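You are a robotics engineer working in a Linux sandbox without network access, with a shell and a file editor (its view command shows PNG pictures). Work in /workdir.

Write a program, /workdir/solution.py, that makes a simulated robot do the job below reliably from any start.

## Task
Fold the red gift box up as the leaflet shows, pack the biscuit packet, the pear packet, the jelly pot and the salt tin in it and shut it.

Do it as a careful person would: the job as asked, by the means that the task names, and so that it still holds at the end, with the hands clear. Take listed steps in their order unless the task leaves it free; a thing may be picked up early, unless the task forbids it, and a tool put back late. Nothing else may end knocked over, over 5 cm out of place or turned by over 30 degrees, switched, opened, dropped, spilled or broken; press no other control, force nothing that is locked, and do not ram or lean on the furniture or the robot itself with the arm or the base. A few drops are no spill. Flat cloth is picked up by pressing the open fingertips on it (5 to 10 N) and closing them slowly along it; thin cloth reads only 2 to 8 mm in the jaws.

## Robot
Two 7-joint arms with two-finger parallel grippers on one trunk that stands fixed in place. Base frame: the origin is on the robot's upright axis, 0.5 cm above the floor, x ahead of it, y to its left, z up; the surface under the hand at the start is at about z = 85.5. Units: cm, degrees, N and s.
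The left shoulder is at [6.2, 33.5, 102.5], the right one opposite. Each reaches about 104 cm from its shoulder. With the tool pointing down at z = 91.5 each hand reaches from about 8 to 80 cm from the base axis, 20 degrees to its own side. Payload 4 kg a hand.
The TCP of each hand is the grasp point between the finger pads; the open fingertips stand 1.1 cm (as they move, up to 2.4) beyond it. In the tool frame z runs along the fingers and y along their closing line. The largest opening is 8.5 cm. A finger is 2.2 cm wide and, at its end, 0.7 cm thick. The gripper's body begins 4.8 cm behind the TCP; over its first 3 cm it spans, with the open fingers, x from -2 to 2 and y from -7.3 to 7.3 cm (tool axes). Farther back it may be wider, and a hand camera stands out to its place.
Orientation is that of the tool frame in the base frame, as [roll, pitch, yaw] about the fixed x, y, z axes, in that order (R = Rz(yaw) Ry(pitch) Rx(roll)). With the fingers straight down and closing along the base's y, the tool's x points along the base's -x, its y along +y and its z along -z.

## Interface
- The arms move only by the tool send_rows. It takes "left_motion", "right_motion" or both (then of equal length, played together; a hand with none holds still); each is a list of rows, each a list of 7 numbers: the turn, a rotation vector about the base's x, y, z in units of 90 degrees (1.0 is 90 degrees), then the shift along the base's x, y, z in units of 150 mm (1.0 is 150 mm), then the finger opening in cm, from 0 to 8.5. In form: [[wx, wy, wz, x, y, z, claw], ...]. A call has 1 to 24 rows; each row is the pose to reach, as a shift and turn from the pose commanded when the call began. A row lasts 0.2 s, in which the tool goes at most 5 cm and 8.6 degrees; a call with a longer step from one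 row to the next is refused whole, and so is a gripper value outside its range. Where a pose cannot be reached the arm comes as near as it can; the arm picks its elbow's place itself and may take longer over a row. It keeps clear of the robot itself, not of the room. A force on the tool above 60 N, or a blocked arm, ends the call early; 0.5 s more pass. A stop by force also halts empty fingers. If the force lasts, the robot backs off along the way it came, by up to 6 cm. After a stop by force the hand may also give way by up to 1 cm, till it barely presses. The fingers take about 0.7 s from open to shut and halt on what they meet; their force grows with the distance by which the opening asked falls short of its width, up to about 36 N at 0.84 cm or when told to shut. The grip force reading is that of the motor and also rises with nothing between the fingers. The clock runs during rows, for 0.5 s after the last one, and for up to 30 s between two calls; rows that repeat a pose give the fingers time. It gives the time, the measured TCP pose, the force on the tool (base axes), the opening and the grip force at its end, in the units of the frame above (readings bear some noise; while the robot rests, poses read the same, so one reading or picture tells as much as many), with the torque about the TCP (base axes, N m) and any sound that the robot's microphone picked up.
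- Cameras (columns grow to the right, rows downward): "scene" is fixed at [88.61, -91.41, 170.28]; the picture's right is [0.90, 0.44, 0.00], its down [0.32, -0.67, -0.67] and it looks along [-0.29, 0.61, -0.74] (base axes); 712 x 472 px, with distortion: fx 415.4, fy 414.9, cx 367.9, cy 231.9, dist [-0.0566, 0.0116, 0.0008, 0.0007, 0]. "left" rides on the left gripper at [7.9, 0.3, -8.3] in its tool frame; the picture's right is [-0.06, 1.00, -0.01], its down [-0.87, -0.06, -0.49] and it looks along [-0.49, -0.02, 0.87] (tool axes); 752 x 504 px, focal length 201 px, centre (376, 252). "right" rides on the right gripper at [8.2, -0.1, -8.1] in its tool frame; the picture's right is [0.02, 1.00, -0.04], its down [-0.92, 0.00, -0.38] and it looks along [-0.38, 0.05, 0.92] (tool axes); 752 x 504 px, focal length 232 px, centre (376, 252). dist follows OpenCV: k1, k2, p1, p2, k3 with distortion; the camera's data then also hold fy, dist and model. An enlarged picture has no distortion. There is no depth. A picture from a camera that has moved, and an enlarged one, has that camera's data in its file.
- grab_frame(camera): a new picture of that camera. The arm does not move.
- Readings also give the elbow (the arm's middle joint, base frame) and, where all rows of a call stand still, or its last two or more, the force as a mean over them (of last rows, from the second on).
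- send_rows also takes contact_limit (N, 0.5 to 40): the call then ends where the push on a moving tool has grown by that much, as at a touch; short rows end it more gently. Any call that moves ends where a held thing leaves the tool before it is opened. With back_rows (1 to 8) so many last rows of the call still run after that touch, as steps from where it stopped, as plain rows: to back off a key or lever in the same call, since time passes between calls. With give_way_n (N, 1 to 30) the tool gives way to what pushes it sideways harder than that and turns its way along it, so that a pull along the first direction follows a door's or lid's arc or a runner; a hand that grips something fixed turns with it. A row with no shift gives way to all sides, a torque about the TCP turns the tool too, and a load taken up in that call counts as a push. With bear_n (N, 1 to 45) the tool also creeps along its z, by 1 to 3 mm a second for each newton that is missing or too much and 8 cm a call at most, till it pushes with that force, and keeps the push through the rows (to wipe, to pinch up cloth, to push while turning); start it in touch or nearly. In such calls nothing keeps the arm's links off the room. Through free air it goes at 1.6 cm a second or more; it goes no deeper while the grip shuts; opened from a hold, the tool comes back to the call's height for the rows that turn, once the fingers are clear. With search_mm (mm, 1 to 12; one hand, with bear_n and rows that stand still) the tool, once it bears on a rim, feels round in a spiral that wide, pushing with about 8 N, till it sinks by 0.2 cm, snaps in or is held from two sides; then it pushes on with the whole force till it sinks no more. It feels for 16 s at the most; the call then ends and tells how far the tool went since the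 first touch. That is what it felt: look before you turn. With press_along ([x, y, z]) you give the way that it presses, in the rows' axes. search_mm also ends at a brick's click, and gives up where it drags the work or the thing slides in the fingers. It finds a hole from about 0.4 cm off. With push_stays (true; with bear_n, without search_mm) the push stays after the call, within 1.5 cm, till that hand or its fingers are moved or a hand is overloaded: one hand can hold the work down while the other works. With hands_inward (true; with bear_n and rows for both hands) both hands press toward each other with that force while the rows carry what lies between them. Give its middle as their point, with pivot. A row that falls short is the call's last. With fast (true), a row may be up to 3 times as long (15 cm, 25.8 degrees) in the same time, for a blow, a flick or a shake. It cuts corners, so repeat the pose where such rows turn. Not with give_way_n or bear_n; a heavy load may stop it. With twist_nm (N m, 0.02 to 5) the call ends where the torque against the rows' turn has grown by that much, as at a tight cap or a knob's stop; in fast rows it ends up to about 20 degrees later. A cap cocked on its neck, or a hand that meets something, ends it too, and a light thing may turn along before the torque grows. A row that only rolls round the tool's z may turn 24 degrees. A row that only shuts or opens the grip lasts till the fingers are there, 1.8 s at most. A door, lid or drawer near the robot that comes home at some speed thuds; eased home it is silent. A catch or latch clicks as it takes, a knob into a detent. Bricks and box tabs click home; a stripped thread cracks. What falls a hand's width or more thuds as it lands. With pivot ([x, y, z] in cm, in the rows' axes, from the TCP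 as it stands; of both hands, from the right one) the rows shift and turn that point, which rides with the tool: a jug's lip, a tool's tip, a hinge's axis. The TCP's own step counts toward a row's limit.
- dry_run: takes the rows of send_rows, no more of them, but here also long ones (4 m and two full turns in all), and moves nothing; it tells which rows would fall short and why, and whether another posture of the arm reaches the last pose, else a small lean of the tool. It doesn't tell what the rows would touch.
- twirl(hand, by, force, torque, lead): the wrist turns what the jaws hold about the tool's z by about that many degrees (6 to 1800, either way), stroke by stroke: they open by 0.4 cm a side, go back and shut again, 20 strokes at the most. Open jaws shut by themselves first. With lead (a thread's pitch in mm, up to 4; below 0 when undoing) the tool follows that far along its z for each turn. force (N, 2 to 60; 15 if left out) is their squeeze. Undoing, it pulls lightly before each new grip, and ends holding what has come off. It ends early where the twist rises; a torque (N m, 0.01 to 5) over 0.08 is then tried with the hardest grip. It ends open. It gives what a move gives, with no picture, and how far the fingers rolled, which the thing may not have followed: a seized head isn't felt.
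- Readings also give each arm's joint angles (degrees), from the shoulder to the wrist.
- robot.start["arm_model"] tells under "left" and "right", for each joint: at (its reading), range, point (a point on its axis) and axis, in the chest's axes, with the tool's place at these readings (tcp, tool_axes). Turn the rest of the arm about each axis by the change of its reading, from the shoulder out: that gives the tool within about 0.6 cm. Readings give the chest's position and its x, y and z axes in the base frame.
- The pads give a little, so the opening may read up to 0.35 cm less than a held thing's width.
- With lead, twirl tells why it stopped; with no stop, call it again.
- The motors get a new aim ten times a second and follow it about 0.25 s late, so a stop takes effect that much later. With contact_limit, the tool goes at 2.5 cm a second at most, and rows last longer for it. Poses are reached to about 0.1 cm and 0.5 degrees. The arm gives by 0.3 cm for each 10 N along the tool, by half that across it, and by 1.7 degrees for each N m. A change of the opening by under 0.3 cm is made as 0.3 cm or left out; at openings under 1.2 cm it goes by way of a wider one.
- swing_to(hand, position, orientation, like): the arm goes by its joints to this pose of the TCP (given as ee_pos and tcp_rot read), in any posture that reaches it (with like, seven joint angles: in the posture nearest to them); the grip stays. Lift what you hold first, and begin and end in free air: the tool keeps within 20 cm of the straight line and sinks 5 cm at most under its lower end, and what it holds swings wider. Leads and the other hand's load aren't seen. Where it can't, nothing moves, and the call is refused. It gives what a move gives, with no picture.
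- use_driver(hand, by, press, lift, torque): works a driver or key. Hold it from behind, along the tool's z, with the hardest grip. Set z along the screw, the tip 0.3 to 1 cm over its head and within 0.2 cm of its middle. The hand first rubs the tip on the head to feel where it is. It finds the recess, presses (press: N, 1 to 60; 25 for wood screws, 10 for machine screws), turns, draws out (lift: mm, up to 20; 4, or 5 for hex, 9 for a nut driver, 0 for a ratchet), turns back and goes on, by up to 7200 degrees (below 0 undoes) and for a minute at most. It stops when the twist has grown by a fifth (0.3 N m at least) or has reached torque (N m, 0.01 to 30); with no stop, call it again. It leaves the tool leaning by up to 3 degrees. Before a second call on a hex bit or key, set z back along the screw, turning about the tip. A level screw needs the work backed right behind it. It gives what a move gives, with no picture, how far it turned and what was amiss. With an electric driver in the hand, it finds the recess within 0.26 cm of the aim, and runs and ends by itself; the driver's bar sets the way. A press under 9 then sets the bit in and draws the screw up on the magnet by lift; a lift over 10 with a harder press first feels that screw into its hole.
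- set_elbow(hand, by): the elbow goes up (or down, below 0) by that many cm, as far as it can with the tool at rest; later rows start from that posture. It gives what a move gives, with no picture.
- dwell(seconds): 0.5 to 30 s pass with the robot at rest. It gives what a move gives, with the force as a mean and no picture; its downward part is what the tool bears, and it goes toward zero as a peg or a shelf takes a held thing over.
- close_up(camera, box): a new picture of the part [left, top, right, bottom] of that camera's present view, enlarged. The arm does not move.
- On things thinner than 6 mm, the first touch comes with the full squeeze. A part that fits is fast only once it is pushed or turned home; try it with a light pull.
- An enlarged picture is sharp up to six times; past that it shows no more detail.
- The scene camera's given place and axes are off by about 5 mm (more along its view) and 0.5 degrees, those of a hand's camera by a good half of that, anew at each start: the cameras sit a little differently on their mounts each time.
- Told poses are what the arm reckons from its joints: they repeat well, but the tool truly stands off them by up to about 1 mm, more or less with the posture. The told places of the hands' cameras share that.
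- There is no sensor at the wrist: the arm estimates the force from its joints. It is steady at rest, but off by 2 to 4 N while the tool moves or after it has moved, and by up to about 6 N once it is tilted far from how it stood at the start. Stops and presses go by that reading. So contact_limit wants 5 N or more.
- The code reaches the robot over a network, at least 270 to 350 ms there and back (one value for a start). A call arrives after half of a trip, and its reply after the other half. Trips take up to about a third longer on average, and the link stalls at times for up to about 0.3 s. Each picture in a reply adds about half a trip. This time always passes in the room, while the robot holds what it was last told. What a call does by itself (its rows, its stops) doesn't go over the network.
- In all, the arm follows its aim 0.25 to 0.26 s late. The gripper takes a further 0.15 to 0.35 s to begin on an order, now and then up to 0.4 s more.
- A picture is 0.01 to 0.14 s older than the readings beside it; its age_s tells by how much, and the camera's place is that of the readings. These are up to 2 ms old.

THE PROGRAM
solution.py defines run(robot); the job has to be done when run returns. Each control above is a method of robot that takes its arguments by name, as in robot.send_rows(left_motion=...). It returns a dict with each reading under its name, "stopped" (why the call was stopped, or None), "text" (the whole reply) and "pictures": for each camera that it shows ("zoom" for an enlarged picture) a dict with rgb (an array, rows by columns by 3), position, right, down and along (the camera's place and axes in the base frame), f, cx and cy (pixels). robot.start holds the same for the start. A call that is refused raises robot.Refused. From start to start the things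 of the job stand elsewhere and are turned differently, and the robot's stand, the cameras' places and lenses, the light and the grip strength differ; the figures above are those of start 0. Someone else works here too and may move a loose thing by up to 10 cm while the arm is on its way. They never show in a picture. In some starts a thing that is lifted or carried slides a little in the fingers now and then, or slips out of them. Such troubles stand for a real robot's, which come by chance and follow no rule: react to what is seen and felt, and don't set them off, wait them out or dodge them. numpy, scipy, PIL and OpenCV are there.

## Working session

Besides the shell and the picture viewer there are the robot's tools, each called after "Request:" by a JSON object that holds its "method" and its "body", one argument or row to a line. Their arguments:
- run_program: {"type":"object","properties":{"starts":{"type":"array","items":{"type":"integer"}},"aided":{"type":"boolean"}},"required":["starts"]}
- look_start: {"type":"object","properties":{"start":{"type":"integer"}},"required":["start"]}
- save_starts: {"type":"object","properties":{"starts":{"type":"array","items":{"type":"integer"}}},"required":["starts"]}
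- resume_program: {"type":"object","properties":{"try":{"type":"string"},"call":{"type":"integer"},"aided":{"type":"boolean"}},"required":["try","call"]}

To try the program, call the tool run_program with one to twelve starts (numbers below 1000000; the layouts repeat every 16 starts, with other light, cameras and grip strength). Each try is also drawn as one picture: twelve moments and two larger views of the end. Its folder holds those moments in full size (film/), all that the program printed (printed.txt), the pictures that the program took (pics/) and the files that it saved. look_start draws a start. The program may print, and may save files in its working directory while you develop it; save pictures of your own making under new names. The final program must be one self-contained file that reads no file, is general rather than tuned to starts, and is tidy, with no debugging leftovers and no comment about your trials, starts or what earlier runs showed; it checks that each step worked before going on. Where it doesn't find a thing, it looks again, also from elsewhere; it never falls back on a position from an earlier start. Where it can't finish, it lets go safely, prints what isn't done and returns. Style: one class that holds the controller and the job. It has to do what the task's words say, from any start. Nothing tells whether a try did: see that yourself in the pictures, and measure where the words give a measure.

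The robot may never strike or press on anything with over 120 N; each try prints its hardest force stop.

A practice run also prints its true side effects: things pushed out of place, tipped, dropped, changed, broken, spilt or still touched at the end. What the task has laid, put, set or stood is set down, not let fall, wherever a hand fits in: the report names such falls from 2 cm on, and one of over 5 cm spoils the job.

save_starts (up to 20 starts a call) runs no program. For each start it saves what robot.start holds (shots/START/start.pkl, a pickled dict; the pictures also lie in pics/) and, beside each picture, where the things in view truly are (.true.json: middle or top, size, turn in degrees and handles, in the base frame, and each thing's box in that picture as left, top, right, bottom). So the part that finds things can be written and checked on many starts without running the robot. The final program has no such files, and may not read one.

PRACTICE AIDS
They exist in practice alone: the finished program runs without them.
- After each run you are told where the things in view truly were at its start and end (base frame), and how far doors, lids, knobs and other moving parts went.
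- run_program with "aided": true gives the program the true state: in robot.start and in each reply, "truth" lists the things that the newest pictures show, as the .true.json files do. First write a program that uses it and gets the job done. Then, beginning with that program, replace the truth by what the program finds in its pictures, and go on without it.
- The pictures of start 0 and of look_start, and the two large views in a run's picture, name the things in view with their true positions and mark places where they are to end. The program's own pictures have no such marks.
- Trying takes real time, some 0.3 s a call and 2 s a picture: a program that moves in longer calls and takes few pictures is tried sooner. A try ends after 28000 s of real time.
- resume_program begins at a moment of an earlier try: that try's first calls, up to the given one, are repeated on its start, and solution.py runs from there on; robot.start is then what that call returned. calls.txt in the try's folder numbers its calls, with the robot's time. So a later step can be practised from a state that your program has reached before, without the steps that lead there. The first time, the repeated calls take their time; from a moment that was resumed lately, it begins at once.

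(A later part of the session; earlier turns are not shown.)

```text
truly, parts that move: red gift box front wall turns from 90 (shut) to 0 (open) degrees: 0 at the start, 0 to 150.2 on the way, 89.5 at the end; red gift box left front ear turns from 90 (shut) to 0 (open) degrees: -0 at the start, -27.7 to 148.2 on the way, 89.5 at the end; red gift box left outer wall turns from 90 (shut) to 0 (open) degrees: 0 at the start, 0 to 90.4 on the way, 89.6 at the end; red gift box right front ear turns from 90 (shut) to 0 (open) degrees: -0 at the start, -27.7 to 150.3 on the way, 89.5 at the end; red gift box left wall top turns from 90 (shut) to 0 (open) degrees: 0 at the start, 0 to 103.8 on the way, 90.5 at the end; red gift box left inner wall turns from 90 (shut) to 0 (open) degrees: 0 at the start, 0 to 106.9 on the way, 89.5 at the end; red gift box right outer wall turns from 90 (shut) to 0 (open) degrees: 0 at the start, 0 to 90.4 on the way, 89.6 at the end; red gift box back wall turns from 90 (shut) to 0 (open) degrees: -0 at the start, -0 to 91.8 on the way, 90.5 at the end
The box is folded, packed and shut.

start 113: the program ran to its end; ended at 584 s after 220 calls; force stops 0; side effects: none; picture: runs/067_start113/film.png
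truly, at the start (base frame, cm): red gift box middle [44.8, -17.8, 85.6], turned -115.0 degrees; biscuit packet middle [51.8, 12.4, 88.1], turned -133.0 degrees; red gift box inside top [45.2, -18.0, 85.7], turned -115.0 degrees; pear packet middle [52.6, 23.0, 88.0], turned 176.0 degrees; jelly pot middle [42.5, 24.2, 88.3], turned 106.0 degrees; salt tin middle [41.9, 13.4, 88.1], turned 12.0 degrees; red gift box front wall middle [36.7, -13.9, 85.6], turned to 0.0 degrees (shut 90.0, open 0.0); red gift box back wall middle [53.0, -21.7, 85.6], turned to -0.0 degrees (shut 90.0, open 0.0); red gift box left outer wall middle [50.4, -6.1, 85.6], turned to 0.0 degrees (shut 90.0, open 0.0); red gift box right outer wall middle [39.2, -29.5, 85.6], turned to 0.0 degrees (shut 90.0, open 0.0); red gift box left front ear middle [42.2, -2.7, 85.6], turned to -0.0 degrees (shut 90.0, open 0.0); red gift box right front ear middle [31.4, -25.3, 85.6], turned to -0.0 degrees (shut 90.0, open 0.0); red gift box left wall top middle [51.7, -3.2, 85.6], turned to 0.0 degrees (shut 90.0, open 0.0); red gift box left back ear middle [58.2, -10.3, 85.6], turned to 0.0 degrees (shut 90.0, open 0.0); red gift box right wall top middle [37.9, -32.4, 85.6], turned to 0.0 degrees (shut 90.0, open 0.0); red gift box right back ear middle [47.4, -32.9, 85.6], turned to 0.0 degrees (shut 90.0, open 0.0)
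truly, at the end (base frame, cm): red gift box middle [47.0, -16.4, 88.9], turned -111.0 degrees; biscuit packet middle [51.8, 12.4, 88.1], turned -133.0 degrees; red gift box inside top [47.3, -16.5, 88.8], turned -111.0 degrees; pear packet middle [52.6, 23.0, 88.0], turned 176.0 degrees; jelly pot middle [42.5, 24.2, 88.3], turned 106.0 degrees; salt tin middle [41.9, 13.4, 88.1], turned 12.0 degrees; red gift box right front ear middle [42.1, -25.2, 93.1], turned to 88.0 degrees (shut 90.0, open 0.0); red gift box right outer wall middle [42.4, -28.6, 89.1], turned to 3.9 degrees (shut 90.0, open 0.0); red gift box front wall middle [43.6, -15.1, 94.6], turned to 88.8 degrees (shut 90.0, open 0.0); red gift box right back ear middle [50.5, -28.2, 88.7], turned to 90.7 degrees (shut 90.0, open 0.0); red gift box right wall top middle [41.4, -31.5, 89.2], turned to 0.2 degrees (shut 90.0, open 0.0); red gift box right inner wall middle [40.4, -34.4, 89.4], turned to 0.1 degrees (shut 90.0, open 0.0); red gift box left inner wall middle [54.3, -7.0, 94.3], turned to 60.8 degrees (shut 90.0, open 0.0); red gift box left front ear middle [49.2, -6.6, 93.1], turned to 87.4 degrees (shut 90.0, open 0.0); red gift box left wall top middle [54.3, -4.4, 92.8], turned to 36.9 degrees (shut 90.0, open 0.0); red gift box back wall middle [54.5, -19.3, 86.0], turned to 40.5 degrees (shut 90.0, open 0.0)
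truly, parts that move: red gift box front wall turns from 90 (shut) to 0 (open) degrees: 0 at the start, 0 to 150.8 on the way, 88.8 at the end; red gift box back wall turns from 90 (shut) to 0 (open) degrees: -0 at the start, -0 to 91.8 on the way, 40.5 at the end; red gift box left outer wall turns from 90 (shut) to 0 (open) degrees: 0 at the start, -1.2 to 91.2 on the way, 50.1 at the end; red gift box right outer wall turns from 90 (shut) to 0 (open) degrees: 0 at the start, 0 to 15.4 on the way, 3.9 at the end; red gift box left front ear turns from 90 (shut) to 0 (open) degrees: -0 at the start, -30.3 to 150.3 on the way, 87.4 at the end; red gift box right front ear turns from 90 (shut) to 0 (open) degrees: -0 at the start, -30.3 to 150.4 on the way, 88 at the end; red gift box left wall top turns from 90 (shut) to 0 (open) degrees: 0 at the start, 0 to 78.5 on the way, 36.9 at the end; red gift box left back ear turns from 90 (shut) to 0 (open) degrees: 0 at the start, 0 to 148.7 on the way, 88 at the end
Stopped: the left side doesn't roll over. Not done: fold its walls, crease its lid, make room for packing, pack the biscuit packet, pack the pear packet, pack the jelly pot, pack the salt tin, shut the box.

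start 114: the program ran to its end; ended at 941 s after 411 calls; force stops 0; side effects: none; picture: runs/067_start114/film.png
truly, at the start (base frame, cm): red gift box middle [42.5, -22.0, 86.6], turned -99.0 degrees; biscuit packet middle [53.6, 4.9, 88.9], turned 146.0 degrees; red gift box inside top [42.9, -22.0, 86.7], turned -99.0 degrees; pear packet middle [44.0, 7.4, 88.9], turned 95.0 degrees; jelly pot middle [54.5, 16.2, 89.4], turned 53.0 degrees; salt tin middle [47.8, 19.2, 89.1], turned 7.0 degrees; red gift box front wall middle [33.7, -20.6, 86.6], turned to 0.0 degrees (shut 90.0, open 0.0); red gift box left front ear middle [35.7, -8.2, 86.6], turned to -0.0 degrees (shut 90.0, open 0.0); red gift box left outer wall middle [44.5, -9.1, 86.6], turned to 0.0 degrees (shut 90.0, open 0.0); serving board middle [50.8, 11.2, 87.1], turned 169.0 degrees; red gift box left wall top middle [45.0, -6.0, 86.6], turned to 0.0 degrees (shut 90.0, open 0.0); red gift box left inner wall middle [45.5, -3.0, 86.6], turned to 0.0 degrees (shut 90.0, open 0.0); red gift box right front ear middle [31.8, -33.0, 86.6], turned to -0.0 degrees (shut 90.0, open 0.0); red gift box back wall middle [51.4, -23.4, 86.6], turned to -0.0 degrees (shut 90.0, open 0.0); red gift box left back ear middle [53.2, -10.9, 86.6], turned to 0.0 degrees (shut 90.0, open 0.0); red gift box right outer wall middle [40.5, -34.8, 86.6], turned to 0.0 degrees (shut 90.0, open 0.0)
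truly, at the end (base frame, cm): juice glass middle [64.0, 1.9, 90.8], turned 73.0 degrees; serving board middle [50.8, 11.2, 87.1], turned 169.0 degrees; red gift box left wall top middle [48.9, -13.1, 92.4], turned to 91.6 degrees (shut 90.0, open 0.0); red gift box left outer wall middle [49.0, -12.9, 89.5], turned to 89.6 degrees (shut 90.0, open 0.0); red gift box left lid wing middle [48.4, -13.5, 90.0], turned to 92.1 degrees (shut 90.0, open 0.0); red gift box left inner wall middle [48.7, -13.2, 89.5], turned to 88.3 degrees (shut 90.0, open 0.0); red gift box right wall top middle [35.8, -27.8, 92.4], turned to 91.0 degrees (shut 90.0, open 0.0); juice glass middle [67.7, 16.6, 90.8], turned 104.0 degrees; red gift box right lid wing middle [36.2, -27.2, 90.0], turned to 92.9 degrees (shut 90.0, open 0.0); red gift box right outer wall middle [35.6, -28.0, 89.5], turned to 89.6 degrees (shut 90.0, open 0.0); red gift box right inner wall middle [35.9, -27.6, 89.5], turned to 89.2 degrees (shut 90.0, open 0.0); red gift box lid middle [42.4, -20.5, 92.2], turned to 91.4 degrees (shut 90.0, open 0.0); red gift box front wall middle [37.8, -16.4, 89.4], turned to 89.4 degrees (shut 90.0, open 0.0); red gift box tuck flap middle [37.9, -16.5, 89.3], turned to 88.1 degrees (shut 90.0, open 0.0); red gift box back wall middle [46.9, -24.5, 89.5], turned to 90.6 degrees (shut 90.0, open 0.0); orange half middle [77.4, 5.8, 89.6], turned 85.0 degrees
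truly, parts that move: red gift box front wall turns from 90 (shut) to 0 (open) degrees: 0 at the start, 0 to 150 on the way, 89.4 at the end; red gift box left front ear turns from 90 (shut) to 0 (open) degrees: -0 at the start, -27.7 to 151.4 on the way, 89.5 at the end; red gift box left outer wall turns from 90 (shut) to 0 (open) degrees: 0 at the start, 0 to 90.4 on the way, 89.6 at the end; red gift box left wall top turns from 90 (shut) to 0 (open) degrees: 0 at the start, 0 to 103.7 on the way, 91.6 at the end; red gift box left inner wall turns from 90 (shut) to 0 (open) degrees: 0 at the start, 0 to 106.7 on the way, 88.3 at the end; red gift box right front ear turns from 90 (shut) to 0 (open) degrees: -0 at the start, -27.7 to 150.7 on the way, 89.5 at the end; red gift box back wall turns from 90 (shut) to 0 (open) degrees: -0 at the start, -0 to 91.8 on the way, 90.6 at the end; red gift box left back ear turns from 90 (shut) to 0 (open) degrees: 0 at the start, 0 to 151.8 on the way, 89.5 at the end
The box is folded, packed and shut.

start 115: the program ran to its end; ended at 458 s after 199 calls; force stops 0; side effects: none; picture: runs/067_start115/film.png
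truly, at the start (base frame, cm): red gift box middle [46.0, -26.4, 85.3], turned -127.0 degrees; biscuit packet middle [48.1, 15.7, 87.7], turned 84.0 degrees; red gift box inside top [46.4, -26.6, 85.4], turned -127.0 degrees; pear packet middle [40.2, 18.8, 87.7], turned -20.0 degrees; jelly pot middle [40.8, 8.8, 88.0], turned 2.0 degrees; salt tin middle [47.2, 7.8, 87.7], turned 45.0 degrees; serving board middle [44.2, 12.7, 85.8], turned 3.0 degrees; juice glass middle [61.4, 11.2, 89.6], turned 91.0 degrees; red gift box front wall middle [38.9, -20.9, 85.3], turned to 0.0 degrees (shut 90.0, open 0.0); juice glass middle [61.8, -0.8, 89.6], turned 78.0 degrees; raclette cheese slice middle [47.1, 36.0, 86.1]; raclette cheese slice middle [39.5, 36.6, 86.1]; cheese plate middle [43.3, 36.3, 85.7], turned 86.0 degrees; red gift box right front ear middle [31.4, -31.0, 85.3], turned to -0.0 degrees (shut 90.0, open 0.0); raclette pan middle [57.6, 32.3, 86.3], turned -4.0 degrees; red gift box left front ear middle [46.6, -11.0, 85.3], turned to -0.0 degrees (shut 90.0, open 0.0)
truly, at the end (base frame, cm): red gift box middle [48.6, -25.8, 85.3], turned -119.0 degrees; biscuit packet middle [48.1, 15.7, 87.7], turned 84.0 degrees; red gift box inside top [48.9, -26.0, 85.4], turned -119.0 degrees; pear packet middle [40.2, 18.8, 87.7], turned -20.0 degrees; jelly pot middle [40.8, 8.8, 88.0], turned 2.0 degrees; salt tin middle [47.2, 7.8, 87.7], turned 45.0 degrees; red gift box right lid wing middle [49.7, -39.4, 97.3], turned to -0.1 degrees (shut 90.0, open 0.0); red gift box right back ear middle [47.1, -36.2, 88.4], turned to 90.3 degrees (shut 90.0, open 0.0); red gift box lid middle [55.1, -29.4, 97.1], turned to -0.1 degrees (shut 90.0, open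 0.0); red gift box right front ear middle [40.8, -32.8, 88.2], turned to 87.9 degrees (shut 90.0, open 0.0); red gift box tuck flap middle [56.0, -29.9, 105.6], turned to -0.0 degrees (shut 90.0, open 0.0); red gift box right outer wall middle [42.3, -37.2, 85.5], turned to 3.6 degrees (shut 90.0, open 0.0); red gift box right wall top middle [40.8, -39.9, 85.7], turned to 0.1 degrees (shut 90.0, open 0.0); red gift box back wall middle [54.2, -28.9, 88.2], turned to 83.4 degrees (shut 90.0, open 0.0); red gift box front wall middle [43.2, -22.8, 88.2], turned to 88.3 degrees (shut 90.0, open 0.0); red gift box right inner wall middle [39.4, -42.6, 85.9], turned to 0.0 degrees (shut 90.0, open 0.0)
truly, parts that move: red gift box front wall turns from 90 (shut) to 0 (open) degrees: 0 at the start, 0 to 150.6 on the way, 88.3 at the end; red gift box right front ear turns from 90 (shut) to 0 (open) degrees: -0 at the start, -29.6 to 149.8 on the way, 87.9 at the end; red gift box left front ear turns from 90 (shut) to 0 (open) degrees: -0 at the start, -29.6 to 152.2 on the way, 89.5 at the end; red gift box right outer wall turns from 90 (shut) to 0 (open) degrees: 0 at the start, 0 to 15.4 on the way, 3.6 at the end; red gift box left outer wall turns from 90 (shut) to 0 (open) degrees: 0 at the start, -1 to 90.4 on the way, 89.5 at the end; red gift box left wall top turns from 90 (shut) to 0 (open) degrees: 0 at the start, 0 to 103.7 on the way, 74 at the end; red gift box left inner wall turns from 90 (shut) to 0 (open) degrees: 0 at the start, 0 to 104.4 on the way, 101.5 at the end; red gift box right wall top turns from 90 (shut) to 0 (open) degrees: 0 at the start, 0 to 0.1 on the way, 0.1 at the end
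Stopped: the left side doesn't lock. Not done: fold its walls, crease its lid, make room for packing, pack the biscuit packet, pack the pear packet, pack the jelly pot, pack the salt tin, shut the box.

start 117: the program ran to its end; ended at 935 s after 416 calls; force stops 0; side effects: none; picture: runs/067_start117/film.png
truly, at the start (base frame, cm): red gift box middle [49.8, -20.2, 86.3], turned -71.0 degrees; biscuit packet middle [54.8, 17.4, 88.6], turned 27.0 degrees; red gift box inside top [50.2, -20.0, 86.4], turned -71.0 degrees; pear packet middle [52.3, 8.9, 88.5], turned 43.0 degrees; jelly pot middle [43.6, 6.4, 88.8], turned 179.0 degrees; salt tin middle [41.1, 15.6, 88.7], turned 34.0 degrees; serving board middle [50.2, 12.5, 86.7], turned -83.0 degrees; red gift box left inner wall middle [43.4, -2.0, 86.3], turned to 0.0 degrees (shut 90.0, open 0.0); red gift box left wall top middle [44.4, -5.0, 86.3], turned to 0.0 degrees (shut 90.0, open 0.0); red gift box left back ear middle [54.0, -5.4, 86.3], turned to 0.0 degrees (shut 90.0, open 0.0); red gift box left outer wall middle [45.5, -7.9, 86.3], turned to 0.0 degrees (shut 90.0, open 0.0); juice glass middle [67.7, 18.8, 90.2], turned 69.0 degrees; juice glass middle [69.0, 4.8, 90.2], turned 90.0 degrees; red gift box left front ear middle [37.3, -11.3, 86.3], turned to -0.0 degrees (shut 90.0, open 0.0); red gift box front wall middle [41.3, -23.2, 86.3], turned to 0.0 degrees (shut 90.0, open 0.0); raclette cheese slice middle [41.9, 37.7, 86.9]
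truly, at the end (base frame, cm): serving board middle [50.2, 12.5, 86.7], turned -83.0 degrees; red gift box left wall top middle [52.4, -10.4, 92.0], turned to 95.6 degrees (shut 90.0, open 0.0); red gift box left outer wall middle [52.4, -10.1, 89.2], turned to 89.6 degrees (shut 90.0, open 0.0); red gift box right wall top middle [47.5, -29.5, 92.0], turned to 92.7 degrees (shut 90.0, open 0.0); red gift box left lid wing middle [52.1, -11.1, 89.7], turned to 93.2 degrees (shut 90.0, open 0.0); red gift box left inner wall middle [52.3, -10.6, 89.2], turned to 83.7 degrees (shut 90.0, open 0.0); red gift box right lid wing middle [47.6, -28.7, 89.7], turned to 94.1 degrees (shut 90.0, open 0.0); red gift box right outer wall middle [47.4, -29.7, 89.2], turned to 89.6 degrees (shut 90.0, open 0.0); red gift box right inner wall middle [47.6, -29.3, 89.2], turned to 87.5 degrees (shut 90.0, open 0.0); juice glass middle [69.0, 4.8, 90.2], turned 90.0 degrees; red gift box lid middle [50.0, -19.9, 91.9], turned to 91.5 degrees (shut 90.0, open 0.0); juice glass middle [67.7, 18.8, 90.2], turned 69.0 degrees; red gift box front wall middle [44.0, -18.4, 89.1], turned to 89.6 degrees (shut 90.0, open 0.0); red gift box tuck flap middle [44.2, -18.5, 89.0], turned to 88.0 degrees (shut 90.0, open 0.0); red gift box back wall middle [55.8, -21.4, 89.2], turned to 90.5 degrees (shut 90.0, open 0.0); walnut middle [68.5, -52.7, 88.0], turned 144.0 degrees
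truly, parts that move: red gift box left inner wall turns from 90 (shut) to 0 (open) degrees: 0 at the start, 0 to 105.1 on the way, 83.7 at the end; red gift box left wall top turns from 90 (shut) to 0 (open) degrees: 0 at the start, 0 to 103.7 on the way, 95.6 at the end; red gift box left back ear turns from 90 (shut) to 0 (open) degrees: 0 at the start, 0 to 150.8 on the way, 89.5 at the end; red gift box left outer wall turns from 90 (shut) to 0 (open) degrees: 0 at the start, 0 to 90.4 on the way, 89.6 at the end; red gift box left front ear turns from 90 (shut) to 0 (open) degrees: -0 at the start, -30.1 to 150.6 on the way, 89.5 at the end; red gift box front wall turns from 90 (shut) to 0 (open) degrees: 0 at the start, 0 to 150.7 on the way, 89.6 at the end; red gift box right front ear turns from 90 (shut) to 0 (open) degrees: -0 at the start, -30.1 to 148.9 on the way, 89.5 at the end; red gift box right outer wall turns from 90 (shut) to 0 (open) degrees: 0 at the start, 0 to 90.4 on the way, 89.6 at the end
The box is folded, packed and shut.

start 118: the program ran to its end; ended at 907 s after 415 calls; force stops 0; side effects: none; picture: runs/067_start118/film.png
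truly, at the start (base frame, cm): red gift box middle [48.4, -7.6, 86.8], turned -86.0 degrees; biscuit packet middle [56.4, 29.6, 89.2], turned -145.0 degrees; red gift box inside top [48.8, -7.5, 86.9], turned -86.0 degrees; pear packet middle [54.5, 21.5, 89.0], turned -22.0 degrees; jelly pot middle [42.8, 23.0, 89.5], turned 180.0 degrees; salt tin middle [45.7, 29.6, 89.3], turned 117.0 degrees; red gift box front wall middle [39.5, -8.2, 86.8], turned to 0.0 degrees (shut 90.0, open 0.0); red gift box right front ear middle [40.5, -20.7, 86.8], turned to -0.0 degrees (shut 90.0, open 0.0); red gift box right outer wall middle [49.4, -20.5, 86.8], turned to 0.0 degrees (shut 90.0, open 0.0); red gift box right wall top middle [49.6, -23.7, 86.8], turned to 0.0 degrees (shut 90.0, open 0.0); red gift box back wall middle [57.4, -6.9, 86.8], turned to -0.0 degrees (shut 90.0, open 0.0); red gift box right back ear middle [58.1, -19.4, 86.8], turned to 0.0 degrees (shut 90.0, open 0.0); red gift box right inner wall middle [49.8, -26.7, 86.8], turned to 0.0 degrees (shut 90.0, open 0.0); red gift box left front ear middle [38.7, 4.3, 86.8], turned to -0.0 degrees (shut 90.0, open 0.0); red gift box left outer wall middle [47.5, 5.4, 86.8], turned to 0.0 degrees (shut 90.0, open 0.0); red gift box left wall top middle [47.2, 8.5, 86.8], turned to 0.0 degrees (shut 90.0, open 0.0)
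truly, at the end (base frame, cm): serving board middle [51.3, 26.1, 87.3], turned -99.0 degrees; red gift box left wall top middle [48.0, 6.0, 92.6], turned to 92.1 degrees (shut 90.0, open 0.0); red gift box left outer wall middle [48.0, 6.3, 89.7], turned to 89.6 degrees (shut 90.0, open 0.0); red gift box left inner wall middle [48.0, 5.8, 89.7], turned to 87.8 degrees (shut 90.0, open 0.0); red gift box left lid wing middle [48.0, 5.3, 90.2], turned to 93.6 degrees (shut 90.0, open 0.0); red gift box right wall top middle [48.1, -13.7, 92.6], turned to 90.7 degrees (shut 90.0, open 0.0); juice glass middle [68.8, 18.4, 90.7], turned 116.0 degrees; red gift box right lid wing middle [48.1, -13.0, 90.2], turned to 93.1 degrees (shut 90.0, open 0.0); red gift box right outer wall middle [48.1, -13.9, 89.7], turned to 89.6 degrees (shut 90.0, open 0.0); red gift box right inner wall middle [48.1, -13.5, 89.8], turned to 89.6 degrees (shut 90.0, open 0.0); juice glass middle [69.0, 27.6, 90.7], turned 115.0 degrees; red gift box lid middle [48.2, -3.8, 92.4], turned to 91.4 degrees (shut 90.0, open 0.0); red gift box back wall middle [54.2, -3.8, 89.7], turned to 90.6 degrees (shut 90.0, open 0.0); red gift box front wall middle [42.0, -3.9, 89.7], turned to 89.6 degrees (shut 90.0, open 0.0); raclette cheese slice middle [49.4, 47.6, 87.5]; raclette pan middle [60.2, 44.8, 87.8], turned 0.0 degrees
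truly, parts that move: red gift box front wall turns from 90 (shut) to 0 (open) degrees: 0 at the start, 0 to 150.2 on the way, 89.6 at the end; red gift box right front ear turns from 90 (shut) to 0 (open) degrees: -0 at the start, -27.7 to 149.4 on the way, 89.5 at the end; red gift box right outer wall turns from 90 (shut) to 0 (open) degrees: 0 at the start, 0 to 90.4 on the way, 89.6 at the end; red gift box right wall top turns from 90 (shut) to 0 (open) degrees: 0 at the start, 0 to 103.6 on the way, 90.7 at the end; red gift box back wall turns from 90 (shut) to 0 (open) degrees: -0 at the start, -0 to 91.8 on the way, 90.6 at the end; red gift box right back ear turns from 90 (shut) to 0 (open) degrees: 0 at the start, 0 to 153.4 on the way, 89.6 at the end; red gift box right inner wall turns from 90 (shut) to 0 (open) degrees: 0 at the start, 0 to 95.5 on the way, 89.6 at the end; red gift box left front ear turns from 90 (shut) to 0 (open) degrees: -0 at the start, -27.7 to 150 on the way, 89.5 at the end
The box is folded, packed and shut.

start 119: the program ran to its end; ended at 1031 s after 456 calls; force stops 0; side effects: none; picture: runs/067_start119/film.png
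truly, at the start (base frame, cm): red gift box middle [52.4, -7.1, 86.3], turned -86.0 degrees; biscuit packet middle [54.4, 29.0, 88.6], turned -18.0 degrees; red gift box inside top [52.8, -7.0, 86.4], turned -86.0 degrees; pear packet middle [57.4, 21.7, 88.6], turned 163.0 degrees; jelly pot middle [45.0, 28.7, 88.9], turned -169.0 degrees; salt tin middle [46.9, 21.4, 88.7], turned -116.0 degrees; red gift box front wall middle [43.5, -7.6, 86.3], turned to 0.0 degrees (shut 90.0, open 0.0); red gift box left front ear middle [42.8, 4.9, 86.3], turned to -0.0 degrees (shut 90.0, open 0.0); red gift box right front ear middle [44.4, -20.1, 86.3], turned to -0.0 degrees (shut 90.0, open 0.0); red gift box left outer wall middle [51.6, 5.9, 86.3], turned to 0.0 degrees (shut 90.0, open 0.0); red gift box right outer wall middle [53.3, -20.0, 86.3], turned to 0.0 degrees (shut 90.0, open 0.0); red gift box back wall middle [61.4, -6.5, 86.3], turned to -0.0 degrees (shut 90.0, open 0.0); red gift box left wall top middle [51.4, 9.0, 86.3], turned to 0.0 degrees (shut 90.0, open 0.0); red gift box right wall top middle [53.5, -23.2, 86.3], turned to 0.0 degrees (shut 90.0, open 0.0); red gift box left back ear middle [60.5, 6.0, 86.3], turned to 0.0 degrees (shut 90.0, open 0.0); red gift box left inner wall middle [51.2, 12.1, 86.3], turned to 0.0 degrees (shut 90.0, open 0.0)
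truly, at the end (base frame, cm): serving board middle [51.1, 24.5, 86.8], turned -78.0 degrees; red gift box left wall top middle [49.6, 5.3, 92.1], turned to 90.3 degrees (shut 90.0, open 0.0); red gift box left outer wall middle [49.6, 5.6, 89.2], turned to 89.6 degrees (shut 90.0, open 0.0); red gift box left inner wall middle [49.6, 5.1, 89.2], turned to 89.6 degrees (shut 90.0, open 0.0); red gift box left lid wing middle [49.5, 4.5, 89.7], turned to 95.3 degrees (shut 90.0, open 0.0); red gift box right wall top middle [49.5, -14.4, 92.1], turned to 88.7 degrees (shut 90.0, open 0.0); juice glass middle [66.6, 12.0, 90.7], turned 91.0 degrees; red gift box right lid wing middle [49.4, -13.6, 89.7], turned to 94.6 degrees (shut 90.0, open 0.0); red gift box right outer wall middle [49.5, -14.6, 89.2], turned to 89.6 degrees (shut 90.0, open 0.0); juice glass middle [69.4, 22.5, 90.7], turned 112.0 degrees; red gift box right inner wall middle [49.5, -14.2, 89.3], turned to 91.6 degrees (shut 90.0, open 0.0); red gift box lid middle [49.6, -4.5, 91.9], turned to 91.4 degrees (shut 90.0, open 0.0); red gift box back wall middle [55.6, -4.6, 89.2], turned to 90.6 degrees (shut 90.0, open 0.0); red gift box front wall middle [43.4, -4.5, 89.2], turned to 89.4 degrees (shut 90.0, open 0.0); raclette cheese slice middle [48.2, 47.8, 87.0]; cheese plate middle [44.4, 47.6, 86.6], turned 93.0 degrees
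truly, parts that move: red gift box front wall turns from 90 (shut) to 0 (open) degrees: 0 at the start, 0 to 149.2 on the way, 89.4 at the end; red gift box left front ear turns from 90 (shut) to 0 (open) degrees: -0 at the start, -27.7 to 151.7 on the way, 89.5 at the end; red gift box right front ear turns from 90 (shut) to 0 (open) degrees: -0 at the start, -27.7 to 149.4 on the way, 89.5 at the end; red gift box left outer wall turns from 90 (shut) to 0 (open) degrees: 0 at the start, -0.1 to 90.4 on the way, 89.6 at the end; red gift box right outer wall turns from 90 (shut) to 0 (open) degrees: 0 at the start, 0 to 90.4 on the way, 89.6 at the end; red gift box back wall turns from 90 (shut) to 0 (open) degrees: -0 at the start, -0 to 91.8 on the way, 90.6 at the end; red gift box left wall top turns from 90 (shut) to 0 (open) degrees: 0 at the start, 0 to 103.6 on the way, 90.3 at the end; red gift box right wall top turns from 90 (shut) to 0 (open) degrees: 0 at the start, 0 to 103.7 on the way, 88.7 at the end
The box is folded, packed and shut.

start 120: the program ran to its end; ended at 929 s after 410 calls; force stops 0; side effects: none; picture: runs/067_start120/film.png
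truly, at the start (base frame, cm): red gift box middle [48.5, -25.3, 86.4], turned -78.0 degrees; biscuit packet middle [52.4, 16.2, 88.9], turned -85.0 degrees; red gift box inside top [48.9, -25.2, 86.5], turned -78.0 degrees; pear packet middle [47.9, 9.3, 88.6], turned -4.0 degrees; jelly pot middle [39.1, 12.5, 89.1], turned 19.0 degrees; salt tin middle [42.2, 20.6, 88.8], turned -7.0 degrees; red gift box left front ear middle [37.3, -14.9, 86.4], turned to -0.0 degrees (shut 90.0, open 0.0); serving board middle [48.0, 14.3, 86.9], turned -116.0 degrees; red gift box left outer wall middle [45.8, -12.6, 86.4], turned to 0.0 degrees (shut 90.0, open 0.0); red gift box left wall top middle [45.2, -9.5, 86.4], turned to 0.0 degrees (shut 90.0, open 0.0); red gift box left inner wall middle [44.5, -6.5, 86.4], turned to 0.0 degrees (shut 90.0, open 0.0); red gift box front wall middle [39.8, -27.2, 86.4], turned to 0.0 degrees (shut 90.0, open 0.0); red gift box left back ear middle [54.6, -11.2, 86.4], turned to 0.0 degrees (shut 90.0, open 0.0); raclette cheese slice middle [42.7, 39.4, 87.1]; red gift box back wall middle [57.3, -23.4, 86.4], turned to -0.0 degrees (shut 90.0, open 0.0); cheese plate middle [46.5, 39.0, 86.7], turned 83.0 degrees
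truly, at the end (base frame, cm): red gift box left wall top middle [46.8, -6.6, 92.2], turned to 90.3 degrees (shut 90.0, open 0.0); serving board middle [48.0, 14.3, 86.9], turned -116.0 degrees; red gift box left outer wall middle [46.8, -6.4, 89.3], turned to 89.6 degrees (shut 90.0, open 0.0); red gift box left inner wall middle [46.9, -6.9, 89.4], turned to 89.7 degrees (shut 90.0, open 0.0); red gift box left lid wing middle [46.8, -7.4, 89.8], turned to 93.0 degrees (shut 90.0, open 0.0); red gift box right wall top middle [49.2, -26.2, 92.2], turned to 89.1 degrees (shut 90.0, open 0.0); red gift box right lid wing middle [49.0, -25.5, 89.8], turned to 92.9 degrees (shut 90.0, open 0.0); red gift box right outer wall middle [49.2, -26.5, 89.3], turned to 89.6 degrees (shut 90.0, open 0.0); red gift box right inner wall middle [49.2, -26.0, 89.4], turned to 91.2 degrees (shut 90.0, open 0.0); juice glass middle [64.6, 6.0, 90.5], turned 111.0 degrees; red gift box lid middle [48.1, -16.4, 92.0], turned to 91.5 degrees (shut 90.0, open 0.0); juice glass middle [67.6, 15.0, 90.5], turned 95.0 degrees; red gift box front wall middle [41.9, -17.2, 89.3], turned to 89.5 degrees (shut 90.0, open 0.0); red gift box tuck flap middle [42.2, -17.1, 89.2], turned to 88.0 degrees (shut 90.0, open 0.0); red gift box back wall middle [54.0, -15.7, 89.3], turned to 90.5 degrees (shut 90.0, open 0.0); walnut middle [57.8, -53.6, 88.2], turned 136.0 degrees
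truly, parts that move: red gift box left front ear turns from 90 (shut) to 0 (open) degrees: -0 at the start, -27.7 to 156.4 on the way, 89.5 at the end; red gift box left outer wall turns from 90 (shut) to 0 (open) degrees: 0 at the start, 0 to 90.4 on the way, 89.6 at the end; red gift box left wall top turns from 90 (shut) to 0 (open) degrees: 0 at the start, 0 to 103.5 on the way, 90.3 at the end; red gift box left inner wall turns from 90 (shut) to 0 (open) degrees: 0 at the start, 0 to 105.9 on the way, 89.7 at the end; red gift box front wall turns from 90 (shut) to 0 (open) degrees: 0 at the start, 0 to 149.8 on the way, 89.5 at the end; red gift box left back ear turns from 90 (shut) to 0 (open) degrees: 0 at the start, 0 to 148.6 on the way, 89.6 at the end; red gift box back wall turns from 90 (shut) to 0 (open) degrees: -0 at the start, -0 to 91.8 on the way, 90.5 at the end; red gift box right front ear turns from 90 (shut) to 0 (open) degrees: -0 at the start, -27.7 to 153.8 on the way, 89.5 at the end
The box is folded, packed and shut.

start 122: the program ran to its end; ended at 923 s after 423 calls; force stops 0; side effects: none; picture: runs/067_start122/film.png
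truly, at the start (base frame, cm): red gift box middle [49.6, -19.5, 86.0], turned -122.0 degrees; biscuit packet middle [55.8, 22.8, 88.3], turned -122.0 degrees; red gift box inside top [50.0, -19.7, 86.1], turned -122.0 degrees; pear packet middle [52.1, 14.1, 88.3], turned 145.0 degrees; jelly pot middle [46.6, 22.7, 88.7], turned 173.0 degrees; salt tin middle [44.6, 16.8, 88.4], turned 17.0 degrees; red gift box front wall middle [42.0, -14.8, 86.0], turned to 0.0 degrees (shut 90.0, open 0.0); red gift box right front ear middle [35.5, -25.5, 86.0], turned to -0.0 degrees (shut 90.0, open 0.0); red gift box right outer wall middle [42.8, -30.5, 86.0], turned to 0.0 degrees (shut 90.0, open 0.0); red gift box right wall top middle [41.2, -33.2, 86.0], turned to 0.0 degrees (shut 90.0, open 0.0); serving board middle [49.5, 19.5, 86.5], turned -101.0 degrees; red gift box right inner wall middle [39.5, -35.8, 86.0], turned to 0.0 degrees (shut 90.0, open 0.0); red gift box back wall middle [57.3, -24.2, 86.0], turned to -0.0 degrees (shut 90.0, open 0.0); red gift box left front ear middle [48.7, -4.2, 86.0], turned to -0.0 degrees (shut 90.0, open 0.0); red gift box right back ear middle [50.6, -34.8, 86.0], turned to 0.0 degrees (shut 90.0, open 0.0); red gift box left outer wall middle [56.5, -8.4, 86.0], turned to 0.0 degrees (shut 90.0, open 0.0)
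truly, at the end (base frame, cm): red gift box left wall top middle [52.6, -2.8, 91.8], turned to 89.9 degrees (shut 90.0, open 0.0); serving board middle [49.5, 19.5, 86.5], turned -101.0 degrees; red gift box left outer wall middle [52.6, -2.6, 88.9], turned to 89.6 degrees (shut 90.0, open 0.0); red gift box left lid wing middle [52.5, -3.5, 89.4], turned to 92.3 degrees (shut 90.0, open 0.0); red gift box left inner wall middle [52.6, -3.1, 89.0], turned to 90.1 degrees (shut 90.0, open 0.0); red gift box right wall top middle [52.5, -22.5, 91.8], turned to 90.2 degrees (shut 90.0, open 0.0); red gift box right lid wing middle [52.4, -21.8, 89.4], turned to 92.9 degrees (shut 90.0, open 0.0); red gift box right outer wall middle [52.5, -22.8, 88.9], turned to 89.6 degrees (shut 90.0, open 0.0); red gift box right inner wall middle [52.5, -22.3, 89.0], turned to 90.0 degrees (shut 90.0, open 0.0); juice glass middle [70.4, 11.2, 90.2], turned 99.0 degrees; juice glass middle [68.8, 2.8, 90.2], turned 61.0 degrees; red gift box lid middle [52.6, -12.7, 91.6], turned to 91.5 degrees (shut 90.0, open 0.0); red gift box front wall middle [46.4, -12.6, 88.9], turned to 89.5 degrees (shut 90.0, open 0.0); red gift box tuck flap middle [46.7, -12.6, 88.8], turned to 88.1 degrees (shut 90.0, open 0.0); red gift box back wall middle [58.6, -12.7, 88.9], turned to 90.5 degrees (shut 90.0, open 0.0); walnut middle [62.3, -51.3, 87.8], turned 137.0 degrees
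truly, parts that move: red gift box front wall turns from 90 (shut) to 0 (open) degrees: 0 at the start, 0 to 149.8 on the way, 89.5 at the end; red gift box right front ear turns from 90 (shut) to 0 (open) degrees: -0 at the start, -27.7 to 149.7 on the way, 89.5 at the end; red gift box right outer wall turns from 90 (shut) to 0 (open) degrees: 0 at the start, 0 to 90.4 on the way, 89.6 at the end; red gift box right wall top turns from 90 (shut) to 0 (open) degrees: 0 at the start, 0 to 103.8 on the way, 90.2 at the end; red gift box right inner wall turns from 90 (shut) to 0 (open) degrees: 0 at the start, 0 to 105 on the way, 90 at the end; red gift box back wall turns from 90 (shut) to 0 (open) degrees: -0 at the start, -0 to 91.8 on the way, 90.5 at the end; red gift box left front ear turns from 90 (shut) to 0 (open) degrees: -0 at the start, -27.7 to 149 on the way, 89.5 at the end; red gift box right back ear turns from 90 (shut) to 0 (open) degrees: 0 at the start, 0 to 152.7 on the way, 89.6 at the end
The box is folded, packed and shut.

start 127: the program ran to its end; ended at 954 s after 442 calls; force stops 0; side effects: none; picture: runs/067_start127/film.png
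truly, at the start (base frame, cm): red gift box middle [57.9, -8.7, 86.6], turned -84.0 degrees; biscuit packet middle [63.3, 31.3, 89.0], turned -157.0 degrees; red gift box inside top [58.3, -8.7, 86.7], turned -84.0 degrees; pear packet middle [60.6, 23.4, 88.9], turned 138.0 degrees; jelly pot middle [51.2, 27.3, 89.4], turned 54.0 degrees; salt tin middle [53.5, 35.8, 89.1], turned -86.0 degrees; red gift box front wall middle [49.0, -9.6, 86.6], turned to 0.0 degrees (shut 90.0, open 0.0); serving board middle [57.1, 28.9, 87.1], turned -103.0 degrees; red gift box left front ear middle [47.8, 2.9, 86.6], turned to -0.0 degrees (shut 90.0, open 0.0); red gift box right front ear middle [50.3, -22.1, 86.6], turned to -0.0 degrees (shut 90.0, open 0.0); red gift box left inner wall middle [56.0, 10.4, 86.6], turned to 0.0 degrees (shut 90.0, open 0.0); red gift box left wall top middle [56.3, 7.4, 86.6], turned to 0.0 degrees (shut 90.0, open 0.0); red gift box left outer wall middle [56.6, 4.2, 86.6], turned to 0.0 degrees (shut 90.0, open 0.0); red gift box right outer wall middle [59.2, -21.6, 86.6], turned to 0.0 degrees (shut 90.0, open 0.0); raclette cheese slice middle [47.5, 49.4, 87.3]; red gift box right wall top middle [59.5, -24.7, 86.6], turned to 0.0 degrees (shut 90.0, open 0.0)
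truly, at the end (base frame, cm): serving board middle [57.1, 28.9, 87.1], turned -103.0 degrees; red gift box left wall top middle [59.2, 6.1, 92.4], turned to 89.8 degrees (shut 90.0, open 0.0); red gift box right wall top middle [51.2, -12.0, 92.4], turned to 89.7 degrees (shut 90.0, open 0.0); red gift box left outer wall middle [59.3, 6.3, 89.5], turned to 89.6 degrees (shut 90.0, open 0.0); red gift box left lid wing middle [58.8, 5.5, 90.0], turned to 92.7 degrees (shut 90.0, open 0.0); red gift box left inner wall middle [59.1, 5.9, 89.5], turned to 90.2 degrees (shut 90.0, open 0.0); red gift box right lid wing middle [51.4, -11.3, 90.0], turned to 90.6 degrees (shut 90.0, open 0.0); juice glass middle [76.4, 29.0, 91.1], turned 95.0 degrees; red gift box right outer wall middle [51.2, -12.2, 89.5], turned to 89.6 degrees (shut 90.0, open 0.0); red gift box right inner wall middle [51.3, -11.7, 89.5], turned to 90.6 degrees (shut 90.0, open 0.0); juice glass middle [77.3, 19.0, 91.1], turned 95.0 degrees; red gift box lid middle [55.3, -2.9, 92.2], turned to 91.4 degrees (shut 90.0, open 0.0); red gift box front wall middle [49.6, -0.5, 89.4], turned to 89.5 degrees (shut 90.0, open 0.0); red gift box tuck flap middle [49.8, -0.5, 89.3], turned to 88.1 degrees (shut 90.0, open 0.0); red gift box back wall middle [60.8, -5.4, 89.5], turned to 90.6 degrees (shut 90.0, open 0.0); raclette cheese slice middle [55.1, 50.1, 87.3]
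truly, parts that move: red gift box front wall turns from 90 (shut) to 0 (open) degrees: 0 at the start, 0 to 151.5 on the way, 89.5 at the end; red gift box left front ear turns from 90 (shut) to 0 (open) degrees: -0 at the start, -34.2 to 159 on the way, 89.5 at the end; red gift box right front ear turns from 90 (shut) to 0 (open) degrees: -0 at the start, -34.2 to 150.5 on the way, 89.5 at the end; red gift box left inner wall turns from 90 (shut) to 0 (open) degrees: 0 at the start, 0 to 106.3 on the way, 90.2 at the end; red gift box left wall top turns from 90 (shut) to 0 (open) degrees: 0 at the start, 0 to 103.1 on the way, 89.8 at the end; red gift box left outer wall turns from 90 (shut) to 0 (open) degrees: 0 at the start, 0 to 90.5 on the way, 89.6 at the end; red gift box right outer wall turns from 90 (shut) to 0 (open) degrees: 0 at the start, 0 to 90.4 on the way, 89.6 at the end; red gift box right wall top turns from 90 (shut) to 0 (open) degrees: 0 at the start, 0 to 103.5 on the way, 89.7 at the end
The box is folded, packed and shut.
```

```bash
cd /workdir; ./sm 067; diff src_bak5/4_fold.py src/4_fold.py
```

```text
067_start105 L9 n=418  
067_start109 L13 n=417  31:draw_blank/press:STOP 250:lookerr[-0.03,-0.48,-0.59]
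067_start113 L1 n=220 {'raise_side/press': 8} 137:roll_side:F22 138:roll_side:F21 139:roll_side:F19 143:let_go/grip:F17 160:roll_side:F24 161:roll_side:F26 162:roll_side:F24 163:roll_side:F21 164:roll_side:F20 165:roll_side:F20 166:let_go/grip:F20 167:roll_side/let_go:STOP(left) 184:roll_side:F34 185:roll_side:F40 186:roll_side:F39 187:roll_side:F38 188:roll_side:STOP 189:roll_side:STOP 207:roll_side:F21 208:roll_side:F25 209:roll_side:F22 210:roll_side:F21
067_start114 L2 n=411  166:park/travel:reach
067_start115 L3 n=199 {'seat_tabs/grip': 3} 142:roll_side:F17 194:RuntimeError: the left side doesn't lock
067_start117 L5 n=416  
067_start118 L6 n=415  191:roll_side:STOP(left)
067_start119 L7 n=456 {'tuck_in/travel': 5, 'press_lid/wait': 2} 189:crease/wait:item 367:put/carry:STOP(left) 368::item 406:lower_lid:STOP 427:press_lid:STOP 434:tuck_in:F18 435:tuck_in:F31
067_start120 L8 n=410  
067_start122 L10 n=423  
067_start127 L15 n=442  172:roll_side:STOP(left)
067_start97 L1 n=237 {'raise_side/press': 8} 137:roll_side:F20 138:roll_side:F20 139:roll_side:F18 140:roll_side:F17 142:roll_side:F19 156:STANDS False 60.3 185:STANDS False 41.4 229:let_go/grip:STOP(left) 231:roll_side/let_go:STOP(left) 232:RuntimeError: the left side doesn't roll over
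36a37,38
>         if self.force("left")[2] < 20:
>             self.press("left", 40)
50,51c52,53
<         self.move("right", *[at(length * cos(a) - slid - (depth - slid) * min(1, (64 - a) / 40), length * sin(a))
<                              for a in range(0, 41, 4)])
---
>         self.move("right", *[at(length * cos(a) - np.interp(a, [24, 64], [depth, slid]),
>                                 length * sin(a) - np.interp(a, [40, 56], [0, 0.8])) for a in range(0, 81, 4)])
63,65c65,67
<     def fold_until(self, hand, panel, least, action, tries=4):
<         """Repeat an action till it goes through and the camera sees the panel folded far enough."""
<         for _ in range(tries):
---
>     def fold_until(self, cameras, panel, least, action):
>         """Repeat an action till it goes through and the cameras see the panel folded far enough."""
>         for _ in range(5):
68c70
<             self.look(hand, panel)
---
>             self.look(cameras, panel)
79c81
<         self.move("right", at(-7, 5.5, 3.4), at(-11.5, 5.5, 3.4), step=1.2)
---
>         self.move("right", at(-11.5, 5.5, 3.4), step=1.2)
204,205c206
<         start = self.aim[holder]
<         line = arm_line(holder, self.tipped(holder, start))
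---
>         line = arm_line(holder, self.tipped(holder, self.aim[holder]))
207d207
<         tipping = [shifted(self.tipped(holder, start, share), share * shift) for share in np.linspace(0, 1, 10)]
208a209
>         tipping = [self.tipped(holder, shifted(self.aim[holder], shift), share) for share in np.linspace(0, 1, 10)]
210c211
<         self.move(holder, *tipping)
---
>         self.move(holder, *tipping, step=0.4)
216c217
<         self.move(holder, *[self.tipped(holder, shifted(start, shift), share) for share in np.linspace(1, 0, 10)])
---
>         self.move(holder, *tipping[::-1])
327,328c328,329
<         self.fold_until("right", "front", 78, self.raise_front)
<         self.fold_until("right", "right front ear", 70, lambda: self.sweep_ear("right", -1))
---
>         self.fold_until("left right", "front", 78, self.raise_front)
>         self.fold_until("left right", "right front ear", 70, lambda: self.sweep_ear("right", -1))
```

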